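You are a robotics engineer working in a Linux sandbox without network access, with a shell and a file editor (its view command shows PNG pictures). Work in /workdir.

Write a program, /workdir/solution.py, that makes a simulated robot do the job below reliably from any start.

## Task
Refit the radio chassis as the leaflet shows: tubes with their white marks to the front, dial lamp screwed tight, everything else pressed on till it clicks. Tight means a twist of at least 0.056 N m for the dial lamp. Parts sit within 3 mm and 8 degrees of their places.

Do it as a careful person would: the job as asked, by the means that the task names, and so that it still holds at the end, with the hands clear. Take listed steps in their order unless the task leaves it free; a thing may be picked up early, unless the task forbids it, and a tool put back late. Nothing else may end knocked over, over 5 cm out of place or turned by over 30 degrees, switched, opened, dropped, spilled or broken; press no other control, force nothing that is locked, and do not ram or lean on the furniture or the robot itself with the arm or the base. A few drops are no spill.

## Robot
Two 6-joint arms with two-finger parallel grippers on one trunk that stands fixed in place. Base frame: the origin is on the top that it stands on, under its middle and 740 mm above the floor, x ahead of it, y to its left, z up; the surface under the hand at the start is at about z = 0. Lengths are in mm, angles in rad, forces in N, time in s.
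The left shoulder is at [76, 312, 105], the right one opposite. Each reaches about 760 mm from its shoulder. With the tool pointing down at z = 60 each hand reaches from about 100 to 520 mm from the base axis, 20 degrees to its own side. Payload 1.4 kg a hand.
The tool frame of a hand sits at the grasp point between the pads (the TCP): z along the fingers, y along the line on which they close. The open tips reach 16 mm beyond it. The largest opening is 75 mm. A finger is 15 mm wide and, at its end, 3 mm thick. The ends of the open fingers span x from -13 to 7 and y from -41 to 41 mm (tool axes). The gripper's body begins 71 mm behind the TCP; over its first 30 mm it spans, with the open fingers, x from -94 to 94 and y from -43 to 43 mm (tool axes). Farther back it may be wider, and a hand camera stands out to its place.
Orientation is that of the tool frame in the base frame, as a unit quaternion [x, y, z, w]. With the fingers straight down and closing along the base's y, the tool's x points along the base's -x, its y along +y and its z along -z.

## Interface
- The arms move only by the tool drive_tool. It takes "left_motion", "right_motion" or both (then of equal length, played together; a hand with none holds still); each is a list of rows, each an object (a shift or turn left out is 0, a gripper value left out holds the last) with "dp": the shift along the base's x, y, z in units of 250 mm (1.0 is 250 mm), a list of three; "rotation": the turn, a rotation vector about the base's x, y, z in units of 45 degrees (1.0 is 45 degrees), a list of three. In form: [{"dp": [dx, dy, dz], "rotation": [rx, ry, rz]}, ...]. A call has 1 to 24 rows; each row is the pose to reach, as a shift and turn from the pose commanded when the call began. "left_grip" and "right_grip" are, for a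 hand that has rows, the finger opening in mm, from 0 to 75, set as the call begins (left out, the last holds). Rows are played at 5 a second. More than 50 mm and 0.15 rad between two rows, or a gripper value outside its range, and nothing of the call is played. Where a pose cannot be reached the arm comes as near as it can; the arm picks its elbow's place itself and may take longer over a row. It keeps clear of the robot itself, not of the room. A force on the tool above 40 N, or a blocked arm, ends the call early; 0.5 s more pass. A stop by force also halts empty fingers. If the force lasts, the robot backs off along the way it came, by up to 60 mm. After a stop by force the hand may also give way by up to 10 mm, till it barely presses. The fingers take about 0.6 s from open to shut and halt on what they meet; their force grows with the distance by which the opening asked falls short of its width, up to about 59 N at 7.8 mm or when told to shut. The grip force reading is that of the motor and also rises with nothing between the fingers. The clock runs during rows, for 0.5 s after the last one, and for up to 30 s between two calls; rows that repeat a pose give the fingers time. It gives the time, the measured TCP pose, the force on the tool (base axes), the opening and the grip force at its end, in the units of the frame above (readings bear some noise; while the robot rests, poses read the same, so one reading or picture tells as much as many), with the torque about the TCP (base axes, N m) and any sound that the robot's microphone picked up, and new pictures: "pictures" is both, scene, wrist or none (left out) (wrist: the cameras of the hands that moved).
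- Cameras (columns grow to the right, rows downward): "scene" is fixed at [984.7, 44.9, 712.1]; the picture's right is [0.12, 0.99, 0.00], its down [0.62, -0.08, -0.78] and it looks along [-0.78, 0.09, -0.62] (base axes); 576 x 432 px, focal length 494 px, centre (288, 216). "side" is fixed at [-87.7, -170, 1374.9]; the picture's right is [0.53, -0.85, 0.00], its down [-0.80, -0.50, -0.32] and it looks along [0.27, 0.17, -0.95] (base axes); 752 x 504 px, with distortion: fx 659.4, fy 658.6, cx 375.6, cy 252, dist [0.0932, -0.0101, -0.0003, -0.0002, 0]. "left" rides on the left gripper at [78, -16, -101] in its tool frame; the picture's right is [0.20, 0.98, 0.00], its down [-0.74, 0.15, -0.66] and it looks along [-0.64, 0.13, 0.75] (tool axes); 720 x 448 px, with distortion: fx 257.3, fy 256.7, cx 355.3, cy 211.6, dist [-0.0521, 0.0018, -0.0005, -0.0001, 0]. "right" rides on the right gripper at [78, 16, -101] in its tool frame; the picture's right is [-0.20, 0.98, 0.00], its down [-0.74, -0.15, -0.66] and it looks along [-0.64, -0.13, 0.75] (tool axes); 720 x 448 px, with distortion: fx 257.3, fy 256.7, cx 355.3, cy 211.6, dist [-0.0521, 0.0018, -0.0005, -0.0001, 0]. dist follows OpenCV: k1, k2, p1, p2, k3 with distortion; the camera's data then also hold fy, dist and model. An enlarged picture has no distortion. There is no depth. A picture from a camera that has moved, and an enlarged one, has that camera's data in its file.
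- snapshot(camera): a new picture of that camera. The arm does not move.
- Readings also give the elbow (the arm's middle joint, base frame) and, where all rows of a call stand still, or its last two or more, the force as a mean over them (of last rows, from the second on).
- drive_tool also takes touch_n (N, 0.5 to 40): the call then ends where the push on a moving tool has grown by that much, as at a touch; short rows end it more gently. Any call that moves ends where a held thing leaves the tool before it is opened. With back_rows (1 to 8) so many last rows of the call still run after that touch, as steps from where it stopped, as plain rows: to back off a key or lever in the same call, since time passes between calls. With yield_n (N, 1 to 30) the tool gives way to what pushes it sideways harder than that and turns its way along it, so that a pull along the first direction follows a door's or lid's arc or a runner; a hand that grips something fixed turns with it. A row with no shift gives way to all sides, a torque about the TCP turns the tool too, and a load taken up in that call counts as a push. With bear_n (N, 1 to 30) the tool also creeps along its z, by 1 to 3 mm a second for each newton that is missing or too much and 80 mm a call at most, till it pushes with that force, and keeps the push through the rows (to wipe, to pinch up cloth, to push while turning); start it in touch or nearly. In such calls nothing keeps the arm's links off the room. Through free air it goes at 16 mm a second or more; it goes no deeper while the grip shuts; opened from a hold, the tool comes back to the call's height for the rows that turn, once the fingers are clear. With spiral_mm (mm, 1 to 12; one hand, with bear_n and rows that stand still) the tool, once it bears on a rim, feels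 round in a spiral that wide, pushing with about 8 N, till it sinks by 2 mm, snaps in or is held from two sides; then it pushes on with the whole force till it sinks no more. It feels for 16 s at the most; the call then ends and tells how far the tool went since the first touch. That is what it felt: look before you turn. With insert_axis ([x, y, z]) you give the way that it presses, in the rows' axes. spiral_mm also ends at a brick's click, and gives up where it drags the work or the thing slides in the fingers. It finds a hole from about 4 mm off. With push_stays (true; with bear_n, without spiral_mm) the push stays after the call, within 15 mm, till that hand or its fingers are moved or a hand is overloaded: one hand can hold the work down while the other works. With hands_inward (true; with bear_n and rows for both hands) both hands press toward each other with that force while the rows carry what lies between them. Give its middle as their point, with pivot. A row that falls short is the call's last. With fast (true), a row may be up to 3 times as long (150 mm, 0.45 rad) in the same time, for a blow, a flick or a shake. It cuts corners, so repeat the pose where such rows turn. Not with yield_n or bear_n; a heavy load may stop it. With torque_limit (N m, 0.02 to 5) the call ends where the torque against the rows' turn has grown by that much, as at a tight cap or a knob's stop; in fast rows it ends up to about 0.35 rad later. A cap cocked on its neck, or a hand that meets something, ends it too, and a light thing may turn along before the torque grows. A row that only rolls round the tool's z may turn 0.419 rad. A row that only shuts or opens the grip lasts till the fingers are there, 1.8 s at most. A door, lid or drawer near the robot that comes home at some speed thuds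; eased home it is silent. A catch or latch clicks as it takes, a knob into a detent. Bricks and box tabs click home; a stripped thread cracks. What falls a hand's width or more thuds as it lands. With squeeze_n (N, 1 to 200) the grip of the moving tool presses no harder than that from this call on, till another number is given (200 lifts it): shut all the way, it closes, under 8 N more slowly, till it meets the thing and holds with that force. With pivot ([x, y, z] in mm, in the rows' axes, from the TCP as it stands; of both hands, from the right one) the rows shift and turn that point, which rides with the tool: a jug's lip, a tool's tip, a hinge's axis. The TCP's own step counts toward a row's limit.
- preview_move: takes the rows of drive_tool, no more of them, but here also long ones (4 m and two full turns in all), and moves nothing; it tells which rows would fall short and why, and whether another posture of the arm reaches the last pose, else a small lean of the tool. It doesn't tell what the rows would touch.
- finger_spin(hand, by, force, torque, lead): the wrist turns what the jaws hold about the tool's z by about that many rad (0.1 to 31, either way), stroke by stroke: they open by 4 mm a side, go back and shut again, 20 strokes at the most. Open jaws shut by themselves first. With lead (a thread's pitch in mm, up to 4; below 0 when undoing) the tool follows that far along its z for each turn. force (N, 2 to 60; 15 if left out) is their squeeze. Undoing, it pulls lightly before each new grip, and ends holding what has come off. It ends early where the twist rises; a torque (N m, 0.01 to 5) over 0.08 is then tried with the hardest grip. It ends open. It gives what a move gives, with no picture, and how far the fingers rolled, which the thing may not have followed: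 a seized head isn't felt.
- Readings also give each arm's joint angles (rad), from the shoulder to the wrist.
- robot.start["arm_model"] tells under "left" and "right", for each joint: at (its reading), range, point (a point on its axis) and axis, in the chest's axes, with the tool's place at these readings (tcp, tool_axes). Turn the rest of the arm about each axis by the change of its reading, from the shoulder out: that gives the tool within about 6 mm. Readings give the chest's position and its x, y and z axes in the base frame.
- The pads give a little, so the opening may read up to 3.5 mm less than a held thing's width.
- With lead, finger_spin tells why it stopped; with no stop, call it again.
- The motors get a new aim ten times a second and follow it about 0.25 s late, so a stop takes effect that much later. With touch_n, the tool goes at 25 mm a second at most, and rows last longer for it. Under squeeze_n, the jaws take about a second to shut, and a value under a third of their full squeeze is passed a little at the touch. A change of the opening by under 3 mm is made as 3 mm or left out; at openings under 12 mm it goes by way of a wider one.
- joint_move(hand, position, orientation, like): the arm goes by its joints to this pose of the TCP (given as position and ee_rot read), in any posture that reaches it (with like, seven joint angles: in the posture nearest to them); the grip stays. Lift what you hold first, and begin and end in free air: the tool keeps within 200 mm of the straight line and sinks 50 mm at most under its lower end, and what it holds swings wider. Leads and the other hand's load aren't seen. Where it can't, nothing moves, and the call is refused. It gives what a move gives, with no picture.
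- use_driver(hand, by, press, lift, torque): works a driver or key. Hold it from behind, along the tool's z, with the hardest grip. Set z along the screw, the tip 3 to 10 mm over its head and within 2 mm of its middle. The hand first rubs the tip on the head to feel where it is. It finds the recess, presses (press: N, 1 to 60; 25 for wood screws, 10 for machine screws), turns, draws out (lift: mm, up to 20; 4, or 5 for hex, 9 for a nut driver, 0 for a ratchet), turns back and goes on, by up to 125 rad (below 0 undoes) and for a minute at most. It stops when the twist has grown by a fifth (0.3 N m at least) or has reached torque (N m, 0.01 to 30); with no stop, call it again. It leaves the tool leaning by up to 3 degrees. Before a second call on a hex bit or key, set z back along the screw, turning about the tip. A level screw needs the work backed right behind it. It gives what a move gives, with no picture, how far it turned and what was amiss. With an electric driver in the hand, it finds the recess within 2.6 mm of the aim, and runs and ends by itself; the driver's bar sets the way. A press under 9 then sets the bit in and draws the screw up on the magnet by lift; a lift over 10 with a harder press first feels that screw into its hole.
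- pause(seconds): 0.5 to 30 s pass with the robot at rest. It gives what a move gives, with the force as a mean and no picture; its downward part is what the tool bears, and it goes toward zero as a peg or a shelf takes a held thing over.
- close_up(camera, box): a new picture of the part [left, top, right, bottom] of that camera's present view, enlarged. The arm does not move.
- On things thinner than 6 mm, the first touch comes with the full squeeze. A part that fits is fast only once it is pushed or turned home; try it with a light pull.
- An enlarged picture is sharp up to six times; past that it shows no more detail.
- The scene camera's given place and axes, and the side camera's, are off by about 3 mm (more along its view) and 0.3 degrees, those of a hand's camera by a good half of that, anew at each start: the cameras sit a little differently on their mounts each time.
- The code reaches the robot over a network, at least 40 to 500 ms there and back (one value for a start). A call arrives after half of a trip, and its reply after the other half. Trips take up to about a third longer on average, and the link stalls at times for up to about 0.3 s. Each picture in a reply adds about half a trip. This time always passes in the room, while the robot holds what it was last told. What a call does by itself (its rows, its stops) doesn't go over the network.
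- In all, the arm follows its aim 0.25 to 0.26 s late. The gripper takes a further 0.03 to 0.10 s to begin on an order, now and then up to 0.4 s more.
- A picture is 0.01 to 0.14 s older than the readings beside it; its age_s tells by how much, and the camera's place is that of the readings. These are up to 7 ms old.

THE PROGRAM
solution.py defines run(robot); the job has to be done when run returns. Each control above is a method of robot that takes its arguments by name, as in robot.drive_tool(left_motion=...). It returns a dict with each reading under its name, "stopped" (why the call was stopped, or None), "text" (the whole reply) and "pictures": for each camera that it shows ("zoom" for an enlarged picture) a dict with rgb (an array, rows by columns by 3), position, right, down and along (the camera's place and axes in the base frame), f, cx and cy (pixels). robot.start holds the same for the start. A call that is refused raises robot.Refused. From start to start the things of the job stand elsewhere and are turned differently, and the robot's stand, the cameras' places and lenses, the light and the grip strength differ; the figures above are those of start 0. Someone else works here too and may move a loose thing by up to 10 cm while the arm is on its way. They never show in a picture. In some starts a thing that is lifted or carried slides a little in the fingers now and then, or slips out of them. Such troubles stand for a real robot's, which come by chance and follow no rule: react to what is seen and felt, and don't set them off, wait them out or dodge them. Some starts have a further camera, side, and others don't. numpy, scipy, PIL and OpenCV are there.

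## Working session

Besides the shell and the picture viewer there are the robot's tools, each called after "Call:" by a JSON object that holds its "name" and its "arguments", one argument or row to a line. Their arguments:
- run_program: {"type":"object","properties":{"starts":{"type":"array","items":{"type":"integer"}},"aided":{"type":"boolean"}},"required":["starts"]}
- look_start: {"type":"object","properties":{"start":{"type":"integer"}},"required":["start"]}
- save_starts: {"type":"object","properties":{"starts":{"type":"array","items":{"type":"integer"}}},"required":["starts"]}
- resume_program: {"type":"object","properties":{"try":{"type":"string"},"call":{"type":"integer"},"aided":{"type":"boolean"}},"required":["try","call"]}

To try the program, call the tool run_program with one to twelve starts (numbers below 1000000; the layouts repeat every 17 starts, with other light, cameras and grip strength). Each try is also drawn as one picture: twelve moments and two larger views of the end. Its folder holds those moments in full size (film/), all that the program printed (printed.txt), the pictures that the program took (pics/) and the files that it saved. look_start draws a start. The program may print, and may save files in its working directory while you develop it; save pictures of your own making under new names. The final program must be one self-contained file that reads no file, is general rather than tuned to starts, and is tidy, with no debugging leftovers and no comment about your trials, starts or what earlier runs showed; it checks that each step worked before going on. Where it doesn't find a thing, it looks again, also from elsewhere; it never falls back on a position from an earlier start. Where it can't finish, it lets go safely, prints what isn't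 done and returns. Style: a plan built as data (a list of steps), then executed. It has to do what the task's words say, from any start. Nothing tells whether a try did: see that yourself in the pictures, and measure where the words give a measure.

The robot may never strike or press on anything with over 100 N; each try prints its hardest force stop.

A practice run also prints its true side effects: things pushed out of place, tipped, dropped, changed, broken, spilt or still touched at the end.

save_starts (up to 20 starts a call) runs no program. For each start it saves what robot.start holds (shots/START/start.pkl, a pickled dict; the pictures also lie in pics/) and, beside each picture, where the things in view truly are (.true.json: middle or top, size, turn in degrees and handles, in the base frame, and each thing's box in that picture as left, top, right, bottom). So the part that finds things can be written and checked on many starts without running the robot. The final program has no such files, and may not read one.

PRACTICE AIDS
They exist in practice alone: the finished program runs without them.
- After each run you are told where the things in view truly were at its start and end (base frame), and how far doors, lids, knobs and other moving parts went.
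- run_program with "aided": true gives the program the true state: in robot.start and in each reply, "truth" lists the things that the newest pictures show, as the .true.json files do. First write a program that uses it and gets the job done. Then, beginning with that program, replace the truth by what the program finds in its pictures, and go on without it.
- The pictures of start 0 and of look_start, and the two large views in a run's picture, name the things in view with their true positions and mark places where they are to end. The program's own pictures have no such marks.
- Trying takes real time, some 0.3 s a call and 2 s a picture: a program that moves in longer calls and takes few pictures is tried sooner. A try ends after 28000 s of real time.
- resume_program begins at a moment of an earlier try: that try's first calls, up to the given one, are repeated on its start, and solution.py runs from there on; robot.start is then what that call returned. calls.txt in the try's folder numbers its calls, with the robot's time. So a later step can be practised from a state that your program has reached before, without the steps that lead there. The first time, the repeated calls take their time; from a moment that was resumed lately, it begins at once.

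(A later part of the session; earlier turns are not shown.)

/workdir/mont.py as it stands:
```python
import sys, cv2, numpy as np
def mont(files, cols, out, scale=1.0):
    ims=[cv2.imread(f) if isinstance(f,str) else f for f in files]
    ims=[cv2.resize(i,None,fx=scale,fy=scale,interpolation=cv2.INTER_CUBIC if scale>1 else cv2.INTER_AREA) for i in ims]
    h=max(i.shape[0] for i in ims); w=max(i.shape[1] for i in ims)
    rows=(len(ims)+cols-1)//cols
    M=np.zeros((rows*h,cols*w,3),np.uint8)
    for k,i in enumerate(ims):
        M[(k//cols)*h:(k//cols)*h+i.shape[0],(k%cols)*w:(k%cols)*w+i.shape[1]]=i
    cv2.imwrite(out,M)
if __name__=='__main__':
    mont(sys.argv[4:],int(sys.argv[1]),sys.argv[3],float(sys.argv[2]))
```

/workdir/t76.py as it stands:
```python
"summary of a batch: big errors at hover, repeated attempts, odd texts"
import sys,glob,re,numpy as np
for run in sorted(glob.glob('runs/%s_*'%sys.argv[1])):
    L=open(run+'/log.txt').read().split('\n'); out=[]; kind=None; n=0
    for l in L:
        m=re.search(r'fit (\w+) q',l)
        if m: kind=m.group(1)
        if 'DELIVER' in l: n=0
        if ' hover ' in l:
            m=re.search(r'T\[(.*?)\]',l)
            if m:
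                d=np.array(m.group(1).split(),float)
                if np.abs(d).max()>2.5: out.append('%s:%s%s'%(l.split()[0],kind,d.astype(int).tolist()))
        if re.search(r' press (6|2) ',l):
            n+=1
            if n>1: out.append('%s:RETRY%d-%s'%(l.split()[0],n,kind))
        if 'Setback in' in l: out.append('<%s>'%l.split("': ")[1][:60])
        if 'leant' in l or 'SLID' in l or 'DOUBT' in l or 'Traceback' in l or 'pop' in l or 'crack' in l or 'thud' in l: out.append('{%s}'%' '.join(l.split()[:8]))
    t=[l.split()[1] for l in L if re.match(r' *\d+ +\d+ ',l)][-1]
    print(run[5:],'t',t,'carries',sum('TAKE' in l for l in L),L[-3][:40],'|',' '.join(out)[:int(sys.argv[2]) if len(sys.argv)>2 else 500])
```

Call:
{"name": "run_program", "arguments": {
  "starts": [51,54,55,58,62,79,63,67,65,59,61,134],
  "aided": true
}}

```text
start 51: the program ran to its end; ended at 1674 s after 885 calls; force stops 0; side effects: none; picture: runs/022_start51/film.png
truly, at the start (base frame, mm): radio chassis middle [329.0, 128.0, 57.0], turned -86.0 degrees; large glass tube middle [382.0, 497.0, 67.0], turned -88.0 degrees; small glass tube middle [385.0, 432.0, 53.0], turned -68.0 degrees; small glass tube middle [387.0, 368.0, 53.0], turned -103.0 degrees; black metal tube middle [307.0, 495.0, 44.0], turned -113.0 degrees; black metal tube middle [310.0, 430.0, 44.0], turned -78.0 degrees; silver tube shield middle [202.0, -103.0, 28.0], turned 85.0 degrees; silver tube shield middle [403.0, -254.0, 29.0], turned 79.0 degrees; copper coil cover middle [506.0, 66.0, 18.0], turned 6.0 degrees; copper coil cover middle [357.0, -179.0, 27.0], turned -25.0 degrees; cream knob middle [421.0, -144.0, 19.0], turned -178.0 degrees; cream knob middle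 [186.0, -289.0, 13.0], turned 97.0 degrees; cream knob middle [235.0, -230.0, 19.0], turned 77.0 degrees; dial lamp middle [266.0, 408.0, 17.0], turned 30.0 degrees; brown felt board middle [321.0, 125.0, 13.0], turned -88.0 degrees; radio leaflet middle [617.0, 8.0, 133.0], turned -93.0 degrees
truly, at the end (base frame, mm): radio chassis middle [329.0, 129.0, 57.0], turned -86.0 degrees; large glass tube middle [382.0, 204.0, 105.0], turned -86.0 degrees; small glass tube middle [386.0, 144.0, 91.0], turned -86.0 degrees; small glass tube middle [329.0, 3.0, 91.0], turned -86.0 degrees; black metal tube middle [393.0, 35.0, 82.0], turned -86.0 degrees; black metal tube middle [295.0, 267.0, 82.0], turned -86.0 degrees; silver tube shield middle [329.0, 3.0, 94.0], turned -131.0 degrees; silver tube shield middle [386.0, 144.0, 94.0], turned -104.0 degrees; copper coil cover middle [390.0, 89.0, 80.0], turned -57.0 degrees; copper coil cover middle [397.0, -19.0, 80.0], turned -115.0 degrees; cream knob middle [259.0, 119.0, 75.0], turned 113.0 degrees; cream knob middle [264.0, 49.0, 75.0], turned -122.0 degrees; cream knob middle [255.0, 189.0, 75.0], turned 140.0 degrees; dial lamp middle [311.0, 213.0, 75.0], turned 78.0 degrees; brown felt board middle [322.0, 125.0, 13.0], turned -88.0 degrees
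2 setbacks | The radio is refitted. | real 3077 cpu 154

start 54: the program ran to its end; ended at 1235 s after 698 calls; force stops 1, the hardest at 40 N; side effects: none; picture: runs/022_start54/film.png
truly, at the start (base frame, mm): radio chassis middle [352.0, 130.0, 57.0], turned -90.0 degrees; large glass tube middle [415.0, 500.0, 67.0], turned -90.0 degrees; small glass tube middle [415.0, 435.0, 53.0], turned -70.0 degrees; small glass tube middle [415.0, 370.0, 53.0], turned -105.0 degrees; black metal tube middle [340.0, 500.0, 44.0], turned -115.0 degrees; black metal tube middle [340.0, 435.0, 44.0], turned -80.0 degrees; silver tube shield middle [346.0, -98.0, 29.0], turned -1.0 degrees; silver tube shield middle [598.0, -127.0, 20.0], turned -177.0 degrees; copper coil cover middle [398.0, -268.0, 27.0], turned -45.0 degrees; copper coil cover middle [296.0, -213.0, 27.0], turned -39.0 degrees; cream knob middle [200.0, -98.0, 16.0], turned -153.0 degrees; cream knob middle [259.0, -278.0, 19.0], turned 46.0 degrees; cream knob middle [215.0, -200.0, 19.0], turned -133.0 degrees; dial lamp middle [265.0, 410.0, 33.0], turned -90.0 degrees; brown felt board middle [340.0, 130.0, 13.0], turned -90.0 degrees
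truly, at the end (base frame, mm): radio chassis middle [352.0, 130.0, 57.0], turned -90.0 degrees; large glass tube middle [410.0, 202.0, 105.0], turned -90.0 degrees; small glass tube middle [409.0, 142.0, 91.0], turned -90.0 degrees; small glass tube middle [344.0, 5.0, 91.0], turned -90.0 degrees; black metal tube middle [410.0, 32.0, 82.0], turned -90.0 degrees; black metal tube middle [328.0, 270.0, 82.0], turned -90.0 degrees; silver tube shield middle [344.0, 5.0, 94.0], turned 180.0 degrees; silver tube shield middle [410.0, 142.0, 94.0], turned -25.0 degrees; copper coil cover middle [410.0, 86.0, 80.0], turned 152.0 degrees; copper coil cover middle [410.0, -22.0, 80.0], turned -89.0 degrees; cream knob middle [282.0, 195.0, 75.0], turned 113.0 degrees; cream knob middle [282.0, 55.0, 75.0], turned 126.0 degrees; cream knob middle [282.0, 125.0, 75.0], turned 133.0 degrees; dial lamp middle [340.0, 215.0, 75.0], turned -180.0 degrees
0 setbacks | The radio is refitted. | real 2365 cpu 91

start 55: the program ran to its end; ended at 1513 s after 720 calls; force stops 0; side effects: none; picture: runs/022_start55/film.png
truly, at the start (base frame, mm): radio chassis middle [302.0, 130.0, 57.0], turned -90.0 degrees; large glass tube middle [365.0, 500.0, 67.0], turned -90.0 degrees; small glass tube middle [365.0, 435.0, 53.0], turned -70.0 degrees; small glass tube middle [365.0, 370.0, 53.0], turned -105.0 degrees; black metal tube middle [290.0, 500.0, 44.0], turned -115.0 degrees; black metal tube middle [290.0, 435.0, 44.0], turned -80.0 degrees; silver tube shield middle [428.0, -83.0, 27.0], turned 50.0 degrees; silver tube shield middle [346.0, -270.0, 29.0], turned -16.0 degrees; copper coil cover middle [421.0, -224.0, 27.0], turned 135.0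 degrees; copper coil cover middle [358.0, -95.0, 27.0], turned 39.0 degrees; cream knob middle [190.0, -120.0, 19.0], turned 160.0 degrees; cream knob middle [186.0, -253.0, 19.0], turned 86.0 degrees; cream knob middle [78.0, -150.0, 10.0], turned 4.0 degrees; dial lamp middle [215.0, 410.0, 33.0], turned -90.0 degrees; brown felt board middle [290.0, 130.0, 13.0], turned -90.0 degrees
truly, at the end (base frame, mm): radio chassis middle [302.0, 130.0, 57.0], turned -90.0 degrees; large glass tube middle [359.0, 202.0, 105.0], turned -90.0 degrees; small glass tube middle [359.0, 142.0, 91.0], turned -90.0 degrees; small glass tube middle [294.0, 5.0, 91.0], turned -90.0 degrees; black metal tube middle [360.0, 32.0, 82.0], turned -90.0 degrees; black metal tube middle [277.0, 270.0, 82.0], turned -90.0 degrees; silver tube shield middle [360.0, 142.0, 94.0], turned -180.0 degrees; silver tube shield middle [294.0, 5.0, 94.0], turned -45.0 degrees; copper coil cover middle [360.0, 86.0, 80.0], turned 15.0 degrees; copper coil cover middle [360.0, -22.0, 80.0], turned -160.0 degrees; cream knob middle [232.0, 195.0, 75.0], turned 174.0 degrees; cream knob middle [232.0, 125.0, 75.0], turned 131.0 degrees; cream knob middle [232.0, 55.0, 75.0], turned -26.0 degrees; dial lamp middle [290.0, 215.0, 75.0], turned 60.0 degrees; brown felt board middle [290.0, 130.0, 13.0], turned -90.0 degrees
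0 setbacks | The radio is refitted. | real 2716 cpu 99

start 58: the program ran to its end; ended at 1123 s after 652 calls; force stops 0; side effects: none; picture: runs/022_start58/film.png
truly, at the start (base frame, mm): radio chassis middle [355.0, 34.0, 57.0], turned -91.0 degrees; large glass tube middle [424.0, 402.0, 67.0], turned -91.0 degrees; small glass tube middle [423.0, 337.0, 53.0], turned -71.0 degrees; small glass tube middle [422.0, 272.0, 53.0], turned -106.0 degrees; black metal tube middle [349.0, 404.0, 44.0], turned -116.0 degrees; black metal tube middle [348.0, 339.0, 44.0], turned -81.0 degrees; silver tube shield middle [386.0, -379.0, 28.0], turned 2.0 degrees; silver tube shield middle [453.0, -299.0, 29.0], turned 50.0 degrees; copper coil cover middle [345.0, -209.0, 27.0], turned 113.0 degrees; copper coil cover middle [203.0, -396.0, 24.0], turned -138.0 degrees; cream knob middle [349.0, -307.0, 19.0], turned 101.0 degrees; cream knob middle [199.0, -263.0, 16.0], turned -11.0 degrees; cream knob middle [261.0, -330.0, 19.0], turned -91.0 degrees; dial lamp middle [273.0, 315.0, 33.0], turned -91.0 degrees; brown felt board middle [343.0, 34.0, 13.0], turned -91.0 degrees; radio leaflet middle [620.0, -21.0, 133.0], turned -91.0 degrees
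truly, at the end (base frame, mm): radio chassis middle [355.0, 34.0, 57.0], turned -91.0 degrees; large glass tube middle [415.0, 105.0, 105.0], turned -91.0 degrees; small glass tube middle [413.0, 45.0, 91.0], turned -91.0 degrees; small glass tube middle [344.0, -91.0, 92.0], turned -91.0 degrees; black metal tube middle [334.0, 174.0, 82.0], turned -91.0 degrees; black metal tube middle [410.0, -65.0, 82.0], turned -91.0 degrees; silver tube shield middle [345.0, -91.0, 94.0], turned -61.0 degrees; silver tube shield middle [413.0, 45.0, 94.0], turned -84.0 degrees; copper coil cover middle [410.0, -119.0, 80.0], turned 169.0 degrees; copper coil cover middle [412.0, -11.0, 80.0], turned -47.0 degrees; cream knob middle [285.0, 30.0, 75.0], turned 174.0 degrees; cream knob middle [284.0, -40.0, 75.0], turned 169.0 degrees; cream knob middle [286.0, 100.0, 75.0], turned -73.0 degrees; dial lamp middle [344.0, 119.0, 75.0], turned 179.0 degrees
0 setbacks | The radio is refitted. | real 2144 cpu 100

start 62: the program ran to its end; ended at 1812 s after 992 calls; force stops 0; side effects: none; picture: runs/022_start62/film.png
truly, at the start (base frame, mm): radio chassis middle [361.0, 100.0, 57.0], turned -90.0 degrees; large glass tube middle [421.0, 471.0, 67.0], turned -90.0 degrees; small glass tube middle [421.0, 406.0, 53.0], turned -70.0 degrees; small glass tube middle [422.0, 341.0, 53.0], turned -105.0 degrees; black metal tube middle [346.0, 470.0, 44.0], turned -115.0 degrees; black metal tube middle [346.0, 405.0, 44.0], turned -80.0 degrees; silver tube shield middle [475.0, -137.0, 28.0], turned 77.0 degrees; silver tube shield middle [265.0, -126.0, 29.0], turned 145.0 degrees; copper coil cover middle [428.0, -263.0, 27.0], turned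 102.0 degrees; copper coil cover middle [221.0, 37.0, 27.0], turned 64.0 degrees; cream knob middle [351.0, -133.0, 19.0], turned -139.0 degrees; cream knob middle [149.0, -241.0, 10.0], turned -8.0 degrees; cream knob middle [118.0, -180.0, 10.0], turned 61.0 degrees; dial lamp middle [302.0, 360.0, 17.0], turned -142.0 degrees; brown felt board middle [349.0, 100.0, 13.0], turned -90.0 degrees; radio leaflet middle [613.0, 152.0, 133.0], turned -87.0 degrees
truly, at the end (base frame, mm): radio chassis middle [360.0, 101.0, 57.0], turned -90.0 degrees; large glass tube middle [417.0, 173.0, 105.0], turned -89.0 degrees; small glass tube middle [418.0, 114.0, 91.0], turned -89.0 degrees; small glass tube middle [354.0, -24.0, 91.0], turned -89.0 degrees; black metal tube middle [419.0, 3.0, 82.0], turned -90.0 degrees; black metal tube middle [335.0, 241.0, 82.0], turned -90.0 degrees; silver tube shield middle [289.0, -262.0, 29.0], turned -23.0 degrees; silver tube shield middle [261.0, -125.0, 28.0], turned 145.0 degrees; copper coil cover middle [428.0, -263.0, 27.0], turned 102.0 degrees; copper coil cover middle [127.0, -21.0, 31.0], turned 44.0 degrees; cream knob middle [351.0, -132.0, 19.0], turned -139.0 degrees; cream knob middle [149.0, -241.0, 10.0], turned -8.0 degrees; cream knob middle [118.0, -180.0, 10.0], turned 61.0 degrees; dial lamp middle [348.0, 186.0, 75.0], turned -179.0 degrees
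12 setbacks | Not done: press on knob 3 of 3. | real 3382 cpu 146

start 79: the program ran to its end; ended at 1376 s after 755 calls; force stops 0; side effects: none; picture: runs/022_start79/film.png
truly, at the start (base frame, mm): radio chassis middle [361.0, 100.0, 57.0], turned -90.0 degrees; large glass tube middle [421.0, 471.0, 67.0], turned -90.0 degrees; small glass tube middle [421.0, 406.0, 53.0], turned -70.0 degrees; small glass tube middle [422.0, 341.0, 53.0], turned -105.0 degrees; black metal tube middle [346.0, 470.0, 44.0], turned -115.0 degrees; black metal tube middle [346.0, 405.0, 44.0], turned -80.0 degrees; silver tube shield middle [475.0, -137.0, 28.0], turned 77.0 degrees; silver tube shield middle [265.0, -126.0, 29.0], turned 145.0 degrees; copper coil cover middle [428.0, -263.0, 27.0], turned 102.0 degrees; copper coil cover middle [221.0, 37.0, 27.0], turned 64.0 degrees; cream knob middle [351.0, -133.0, 19.0], turned -139.0 degrees; cream knob middle [149.0, -241.0, 10.0], turned -8.0 degrees; cream knob middle [118.0, -180.0, 10.0], turned 61.0 degrees; dial lamp middle [302.0, 360.0, 17.0], turned -142.0 degrees; brown felt board middle [349.0, 100.0, 13.0], turned -90.0 degrees; radio leaflet middle [613.0, 152.0, 133.0], turned -87.0 degrees
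truly, at the end (base frame, mm): radio chassis middle [361.0, 101.0, 57.0], turned -90.0 degrees; large glass tube middle [418.0, 173.0, 105.0], turned -90.0 degrees; small glass tube middle [418.0, 113.0, 91.0], turned -90.0 degrees; small glass tube middle [354.0, -24.0, 91.0], turned -90.0 degrees; black metal tube middle [419.0, 3.0, 82.0], turned -90.0 degrees; black metal tube middle [335.0, 241.0, 82.0], turned -90.0 degrees; silver tube shield middle [354.0, -24.0, 94.0], turned -123.0 degrees; silver tube shield middle [419.0, 113.0, 94.0], turned 104.0 degrees; copper coil cover middle [420.0, -51.0, 80.0], turned 112.0 degrees; copper coil cover middle [419.0, 57.0, 80.0], turned -88.0 degrees; cream knob middle [290.0, 165.0, 75.0], turned -114.0 degrees; dial lamp middle [348.0, 186.0, 75.0], turned 164.0 degrees
2 setbacks | The radio is refitted. | real 2509 cpu 124

start 63: the program ran to its end; ended at 1445 s after 812 calls; force stops 0; side effects: none; picture: runs/022_start63/film.png
truly, at the start (base frame, mm): radio chassis middle [297.0, 184.0, 57.0], turned -88.0 degrees; large glass tube middle [365.0, 550.0, 67.0], turned -90.0 degrees; small glass tube middle [365.0, 485.0, 53.0], turned -70.0 degrees; small glass tube middle [365.0, 420.0, 53.0], turned -105.0 degrees; black metal tube middle [290.0, 550.0, 44.0], turned -115.0 degrees; black metal tube middle [290.0, 485.0, 44.0], turned -80.0 degrees; silver tube shield middle [173.0, -34.0, 29.0], turned 146.0 degrees; silver tube shield middle [305.0, -215.0, 29.0], turned -77.0 degrees; copper coil cover middle [163.0, 53.0, 27.0], turned 17.0 degrees; copper coil cover middle [374.0, -86.0, 27.0], turned 23.0 degrees; cream knob middle [273.0, -44.0, 19.0], turned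 -126.0 degrees; cream knob middle [213.0, -212.0, 19.0], turned 170.0 degrees; cream knob middle [59.0, -142.0, 10.0], turned -119.0 degrees; dial lamp middle [215.0, 460.0, 33.0], turned -90.0 degrees; brown felt board middle [290.0, 180.0, 13.0], turned -90.0 degrees; radio leaflet middle [572.0, 110.0, 133.0], turned -90.0 degrees
truly, at the end (base frame, mm): radio chassis middle [297.0, 184.0, 57.0], turned -88.0 degrees; large glass tube middle [353.0, 258.0, 105.0], turned -88.0 degrees; small glass tube middle [355.0, 198.0, 91.0], turned -88.0 degrees; small glass tube middle [294.0, 59.0, 91.0], turned -88.0 degrees; black metal tube middle [358.0, 88.0, 82.0], turned -88.0 degrees; black metal tube middle [268.0, 323.0, 82.0], turned -88.0 degrees; silver tube shield middle [293.0, 59.0, 94.0], turned -58.0 degrees; silver tube shield middle [355.0, 198.0, 94.0], turned -129.0 degrees; copper coil cover middle [357.0, 142.0, 80.0], turned -84.0 degrees; copper coil cover middle [360.0, 34.0, 80.0], turned -60.0 degrees; cream knob middle [225.0, 247.0, 75.0], turned -35.0 degrees; cream knob middle [230.0, 107.0, 75.0], turned 67.0 degrees; cream knob middle [227.0, 177.0, 75.0], turned -138.0 degrees; dial lamp middle [282.0, 269.0, 75.0], turned 153.0 degrees; brown felt board middle [290.0, 180.0, 13.0], turned -90.0 degrees
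1 setbacks | The radio is refitted. | real 2720 cpu 130

start 67: the program ran to its end; ended at 1119 s after 641 calls; force stops 0; side effects: none; picture: runs/022_start67/film.png
truly, at the start (base frame, mm): radio chassis middle [369.0, 42.0, 57.0], turned -90.0 degrees; large glass tube middle [431.0, 412.0, 67.0], turned -90.0 degrees; small glass tube middle [431.0, 347.0, 53.0], turned -70.0 degrees; small glass tube middle [431.0, 282.0, 53.0], turned -105.0 degrees; black metal tube middle [356.0, 412.0, 44.0], turned -115.0 degrees; black metal tube middle [356.0, 347.0, 44.0], turned -80.0 degrees; silver tube shield middle [422.0, -210.0, 29.0], turned 30.0 degrees; silver tube shield middle [452.0, -348.0, 29.0], turned 16.0 degrees; copper coil cover middle [344.0, -210.0, 27.0], turned -26.0 degrees; copper coil cover middle [260.0, -199.0, 27.0], turned 84.0 degrees; cream knob middle [384.0, -357.0, 19.0], turned 69.0 degrees; cream knob middle [148.0, -280.0, 10.0], turned -6.0 degrees; cream knob middle [203.0, -373.0, 10.0], turned 32.0 degrees; dial lamp middle [281.0, 322.0, 33.0], turned -90.0 degrees; brown felt board middle [357.0, 42.0, 13.0], turned -90.0 degrees; radio leaflet middle [612.0, -31.0, 133.0], turned -88.0 degrees
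truly, at the end (base frame, mm): radio chassis middle [369.0, 42.0, 57.0], turned -90.0 degrees; large glass tube middle [426.0, 114.0, 105.0], turned -90.0 degrees; small glass tube middle [427.0, 54.0, 91.0], turned -90.0 degrees; small glass tube middle [360.0, -83.0, 91.0], turned -90.0 degrees; black metal tube middle [344.0, 182.0, 82.0], turned -90.0 degrees; black metal tube middle [427.0, -56.0, 82.0], turned -90.0 degrees; silver tube shield middle [427.0, 54.0, 94.0], turned 167.0 degrees; silver tube shield middle [361.0, -83.0, 94.0], turned -120.0 degrees; copper coil cover middle [427.0, -110.0, 80.0], turned -79.0 degrees; copper coil cover middle [427.0, -2.0, 80.0], turned 82.0 degrees; cream knob middle [299.0, 107.0, 75.0], turned -126.0 degrees; cream knob middle [299.0, -33.0, 75.0], turned 173.0 degrees; cream knob middle [299.0, 37.0, 75.0], turned 79.0 degrees; dial lamp middle [357.0, 127.0, 75.0], turned -153.0 degrees
0 setbacks | The radio is refitted. | real 2072 cpu 105

start 65: the program ran to its end; ended at 1399 s after 797 calls; force stops 1, the hardest at 40 N; side effects: none; picture: runs/022_start65/film.png
truly, at the start (base frame, mm): radio chassis middle [352.0, 180.0, 57.0], turned -90.0 degrees; large glass tube middle [415.0, 550.0, 67.0], turned -90.0 degrees; small glass tube middle [415.0, 485.0, 53.0], turned -70.0 degrees; small glass tube middle [415.0, 420.0, 53.0], turned -105.0 degrees; black metal tube middle [340.0, 550.0, 44.0], turned -115.0 degrees; black metal tube middle [340.0, 485.0, 44.0], turned -80.0 degrees; silver tube shield middle [375.0, -251.0, 27.0], turned -40.0 degrees; silver tube shield middle [300.0, -137.0, 29.0], turned 150.0 degrees; copper coil cover middle [398.0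, -132.0, 27.0], turned 134.0 degrees; copper coil cover middle [455.0, -192.0, 27.0], turned 59.0 degrees; cream knob middle [211.0, 150.0, 19.0], turned -11.0 degrees; cream knob middle [131.0, -120.0, 10.0], turned 154.0 degrees; cream knob middle [265.0, -185.0, 19.0], turned -90.0 degrees; dial lamp middle [265.0, 460.0, 33.0], turned -90.0 degrees; brown felt board middle [340.0, 180.0, 13.0], turned -90.0 degrees; radio leaflet middle [611.0, 233.0, 133.0], turned -90.0 degrees
truly, at the end (base frame, mm): radio chassis middle [352.0, 180.0, 57.0], turned -90.0 degrees; large glass tube middle [409.0, 252.0, 105.0], turned -90.0 degrees; small glass tube middle [409.0, 192.0, 91.0], turned -90.0 degrees; small glass tube middle [343.0, 55.0, 91.0], turned -90.0 degrees; black metal tube middle [409.0, 82.0, 82.0], turned -90.0 degrees; black metal tube middle [327.0, 320.0, 82.0], turned -90.0 degrees; silver tube shield middle [410.0, 192.0, 94.0], turned -133.0 degrees; silver tube shield middle [344.0, 55.0, 94.0], turned 64.0 degrees; copper coil cover middle [410.0, 28.0, 80.0], turned -151.0 degrees; copper coil cover middle [410.0, 136.0, 80.0], turned -59.0 degrees; cream knob middle [282.0, 245.0, 75.0], turned 159.0 degrees; cream knob middle [282.0, 175.0, 75.0], turned 34.0 degrees; cream knob middle [282.0, 105.0, 75.0], turned 18.0 degrees; dial lamp middle [340.0, 265.0, 75.0], turned 75.0 degrees; brown felt board middle [340.0, 180.0, 13.0], turned -90.0 degrees
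1 setbacks | The radio is refitted. | real 2624 cpu 123

start 59: the program ran to its end; ended at 1504 s after 796 calls; force stops 0; side effects: none; picture: runs/022_start59/film.png
truly, at the start (base frame, mm): radio chassis middle [352.0, -70.0, 57.0], turned -90.0 degrees; large glass tube middle [415.0, 300.0, 67.0], turned -90.0 degrees; small glass tube middle [415.0, 235.0, 53.0], turned -70.0 degrees; small glass tube middle [415.0, 170.0, 53.0], turned -105.0 degrees; black metal tube middle [340.0, 300.0, 44.0], turned -115.0 degrees; black metal tube middle [340.0, 235.0, 44.0], turned -80.0 degrees; silver tube shield middle [605.0, -403.0, 20.0], turned 24.0 degrees; silver tube shield middle [219.0, -242.0, 29.0], turned 27.0 degrees; copper coil cover middle [308.0, -511.0, 18.0], turned -81.0 degrees; copper coil cover middle [461.0, -322.0, 27.0], turned 23.0 degrees; cream knob middle [281.0, -290.0, 19.0], turned 38.0 degrees; cream knob middle [202.0, -389.0, 16.0], turned 110.0 degrees; cream knob middle [130.0, -437.0, 10.0], turned 0.0 degrees; dial lamp middle [265.0, 210.0, 33.0], turned -90.0 degrees; brown felt board middle [340.0, -70.0, 13.0], turned -90.0 degrees; radio leaflet middle [608.0, -23.0, 133.0], turned -88.0 degrees
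truly, at the end (base frame, mm): radio chassis middle [352.0, -70.0, 57.0], turned -90.0 degrees; large glass tube middle [410.0, 2.0, 105.0], turned -90.0 degrees; small glass tube middle [410.0, -58.0, 91.0], turned -90.0 degrees; small glass tube middle [343.0, -195.0, 91.0], turned -90.0 degrees; black metal tube middle [409.0, -168.0, 82.0], turned -90.0 degrees; black metal tube middle [327.0, 70.0, 82.0], turned -90.0 degrees; silver tube shield middle [410.0, -58.0, 94.0], turned 94.0 degrees; silver tube shield middle [344.0, -195.0, 94.0], turned 120.0 degrees; copper coil cover middle [410.0, -114.0, 80.0], turned -98.0 degrees; copper coil cover middle [410.0, -222.0, 80.0], turned -106.0 degrees; cream knob middle [282.0, -5.0, 75.0], turned -67.0 degrees; cream knob middle [282.0, -145.0, 75.0], turned -69.0 degrees; cream knob middle [282.0, -75.0, 75.0], turned 5.0 degrees; dial lamp middle [340.0, 15.0, 75.0], turned -90.0 degrees
0 setbacks | The radio is refitted. | real 2854 cpu 159

start 61: the program ran to its end; ended at 1271 s after 701 calls; force stops 0; side effects: none; picture: runs/022_start61/film.png
truly, at the start (base frame, mm): radio chassis middle [357.0, 151.0, 57.0], turned -90.0 degrees; large glass tube middle [421.0, 519.0, 67.0], turned -90.0 degrees; small glass tube middle [421.0, 454.0, 53.0], turned -70.0 degrees; small glass tube middle [421.0, 389.0, 53.0], turned -105.0 degrees; black metal tube middle [346.0, 519.0, 44.0], turned -115.0 degrees; black metal tube middle [346.0, 454.0, 44.0], turned -80.0 degrees; silver tube shield middle [473.0, -249.0, 28.0], turned -108.0 degrees; silver tube shield middle [278.0, -96.0, 29.0], turned -56.0 degrees; copper coil cover middle [214.0, -66.0, 27.0], turned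 -107.0 degrees; copper coil cover middle [368.0, -220.0, 27.0], turned 119.0 degrees; cream knob middle [203.0, 209.0, 15.0], turned 124.0 degrees; cream knob middle [135.0, -209.0, 10.0], turned 26.0 degrees; cream knob middle [243.0, -215.0, 19.0], turned -19.0 degrees; dial lamp middle [302.0, 436.0, 17.0], turned -158.0 degrees; brown felt board middle [345.0, 149.0, 13.0], turned -90.0 degrees; radio leaflet middle [611.0, 93.0, 133.0], turned -89.0 degrees
truly, at the end (base frame, mm): radio chassis middle [357.0, 151.0, 57.0], turned -90.0 degrees; large glass tube middle [414.0, 224.0, 105.0], turned -90.0 degrees; small glass tube middle [414.0, 164.0, 91.0], turned -90.0 degrees; small glass tube middle [349.0, 27.0, 91.0], turned -90.0 degrees; black metal tube middle [415.0, 54.0, 82.0], turned -90.0 degrees; black metal tube middle [331.0, 291.0, 82.0], turned -90.0 degrees; silver tube shield middle [349.0, 26.0, 94.0], turned -135.0 degrees; silver tube shield middle [415.0, 164.0, 94.0], turned -164.0 degrees; copper coil cover middle [415.0, 108.0, 80.0], turned 29.0 degrees; copper coil cover middle [416.0, 0.0, 80.0], turned 24.0 degrees; cream knob middle [286.0, 216.0, 75.0], turned -53.0 degrees; cream knob middle [287.0, 76.0, 75.0], turned 27.0 degrees; cream knob middle [287.0, 146.0, 75.0], turned -39.0 degrees; dial lamp middle [344.0, 236.0, 75.0], turned 165.0 degrees; brown felt board middle [345.0, 149.0, 13.0], turned -90.0 degrees
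1 setbacks | The radio is refitted. | real 2433 cpu 106

start 134: the simulator could not run this start; take another
```

```bash
cd /workdir; rm -rf runs/022_start134; python3 t76.py 022 700; grep -h -A3 "CRACK TEST" runs/022_start54/log.txt runs/022_start55/log.txt | grep -E "CRACK|stroke|heard|crack" | cut -c1-160
```

```text
022_start51 t 1668 carries 21 The radio is refitted. | <stopped in row 16 (left hand): the held thing left the tool;> 386:small[0, -1, -3] 765:knob[-3, 0, -2] 811:RETRY2-knob 823:RETRY3-knob 834:knob[-1, 1, -3] 836:RETRY4-knob <a pose was out of reach.> 848:knob[0, 3, 1]
022_start54 t 1229 carries 15 The radio is refitted. | {230 514 SLID [ 0.4 -0.1 7.7] [-0.2} 522:RETRY2-shield
022_start55 t 1507 carries 18 The radio is refitted. | 473:cover[2, 1, -3] 576:shield[3, 0, 1] 603:shield[-4, 2, 2] 605:shield[-4, 2, 2] 613:shield[-4, 2, 2] {622 1324 SLID [ 4.5 -1.9 -3.3] [} 626:RETRY2-shield
022_start58 t 1114 carries 18 The radio is refitted. | 
022_start59 t 1498 carries 19 The radio is refitted. | 258:black[3, 1, 0] 453:cover[-3, 1, 0] 512:cover[-3, -1, 0] 598:shield[-3, 2, 1] 629:shield[-4, 0, -1] 653:shield[-4, 0, 0]
022_start61 t 1265 carries 19 The radio is refitted. | <the fingers did not close on the dial lamp.> 419:cover[0, 0, -3] 477:cover[-2, 2, -3] 547:shield[-1, 3, 0]
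022_start62 t 1806 carries 12 Not done: press on knob 3 of 3. | <stopped in row 8 (left hand): the held thing left the tool; > <stopped in row 14 (left hand): the held thing left the tool;> 563:cover[-1, 0, -7] 569:cover[-1, 0, -7] 571:RETRY2-cover 575:cover[-1, 0, -7] 577:RETRY3-cover 581:cover[-1, 0, -7] 583:RETRY4-cover 587:cover[-1, 1, -8] 589:RETRY5-cover 593:cover[-1, 0, -7] 595:RETRY6-cover <the coil cover did not go home.> 604:cover[-1, 0, -7] 610:cover[-1, 0, -7] 612:RETRY2-cover 616:cover[-1, 1, -7] 618:RETRY3-cover 622:cover[-1, 0, -8] 624:RETRY4-cover 628:cover[-1, 0, -7] 630:RETRY5-cover 634:cover[-1, 0, -7] 636:RETRY6-cover <the coil cover did not go home.> 646:cover[0, 1, -7] 653:cover[0, 1, -7] 655:RETRY2-cover 660:cover[-1, 2, -7] 662:RE
022_start63 t 1440 carries 21 The radio is refitted. | 478:cover[-1, 0, -3] 544:shield[38, -10, 15] {635 1165 SLID [-0.9 -0.1 21.5] [ 0.} <there is no free path.>
022_start65 t 1392 carries 19 The radio is refitted. | 396:cover[0, 0, -3] 459:cover[-3, 0, 0] <stopped in row 6 (right hand): the held thing left the tool;> 510:cover[-2, 0, -3] 574:shield[-3, 1, 0] {649 1176 SLID [-0.9 0.3 -1.8] [ 0.4} 654:shield[-3, 0, 0]
022_start67 t 1110 carries 17 The radio is refitted. | 329:cover[0, 0, -3]
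022_start79 t 1366 carries 21 The radio is refitted. | 76:shield[3, 2, 0] <no hand can get at the dial lamp.> 108:lamp[-3, 1, 0] 269:black[-3, 0, 1] <stopped in row 9 (right hand): the held thing left the tool;>
```

```bash
cd /workdir; grep -n "def start_no" -A4 dev3.py; grep -c CRACK runs/022_start5[45]/log.txt; grep -n "left the tool" runs/022_*/log.txt | grep -v Setback | cut -c1-330
```

```text
36:def start_no(): return int(os.getcwd().split('start')[-1])
37-def draw(view,bodies,others=(),k=1,col=(0,255,0),im=None):
38-    if im is None: im=cv2.resize(view.rgb[...,::-1],None,fx=k,fy=k,interpolation=cv2.INTER_CUBIC)
39-    for b in bodies:
40-        P,T,f=b.shape.edges(origin(inverse(b.pose)@view.pose)); P=apply(b.pose,P[f]); P=P[view.sees(P,[*bodies,*others])]
runs/022_start54/log.txt:0
runs/022_start55/log.txt:0
runs/022_start51/log.txt:160: 194  452    [drive_tool] stopped in row 16 (left hand): the held thing left the tool; the commanded pose is now the measured one
runs/022_start62/log.txt:184: 220  499    [drive_tool] stopped in row 8 (left hand): the held thing left the tool; the commanded pose is now the measured one
runs/022_start62/log.txt:260: 330  778    [drive_tool] stopped in row 14 (left hand): the held thing left the tool; the commanded pose is now the measured one
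runs/022_start65/log.txt:433: 480  891    [drive_tool] stopped in row 6 (right hand): the held thing left the tool; the commanded pose is now the measured one
runs/022_start79/log.txt:385: 422  803    [drive_tool] stopped in row 9 (right hand): the held thing left the tool; the commanded pose is now the measured one
runs/022_start79/log.txt:386: 423  804    [joint_move] stopped (right hand): the held thing left the tool; the commanded pose is now the measured one
```

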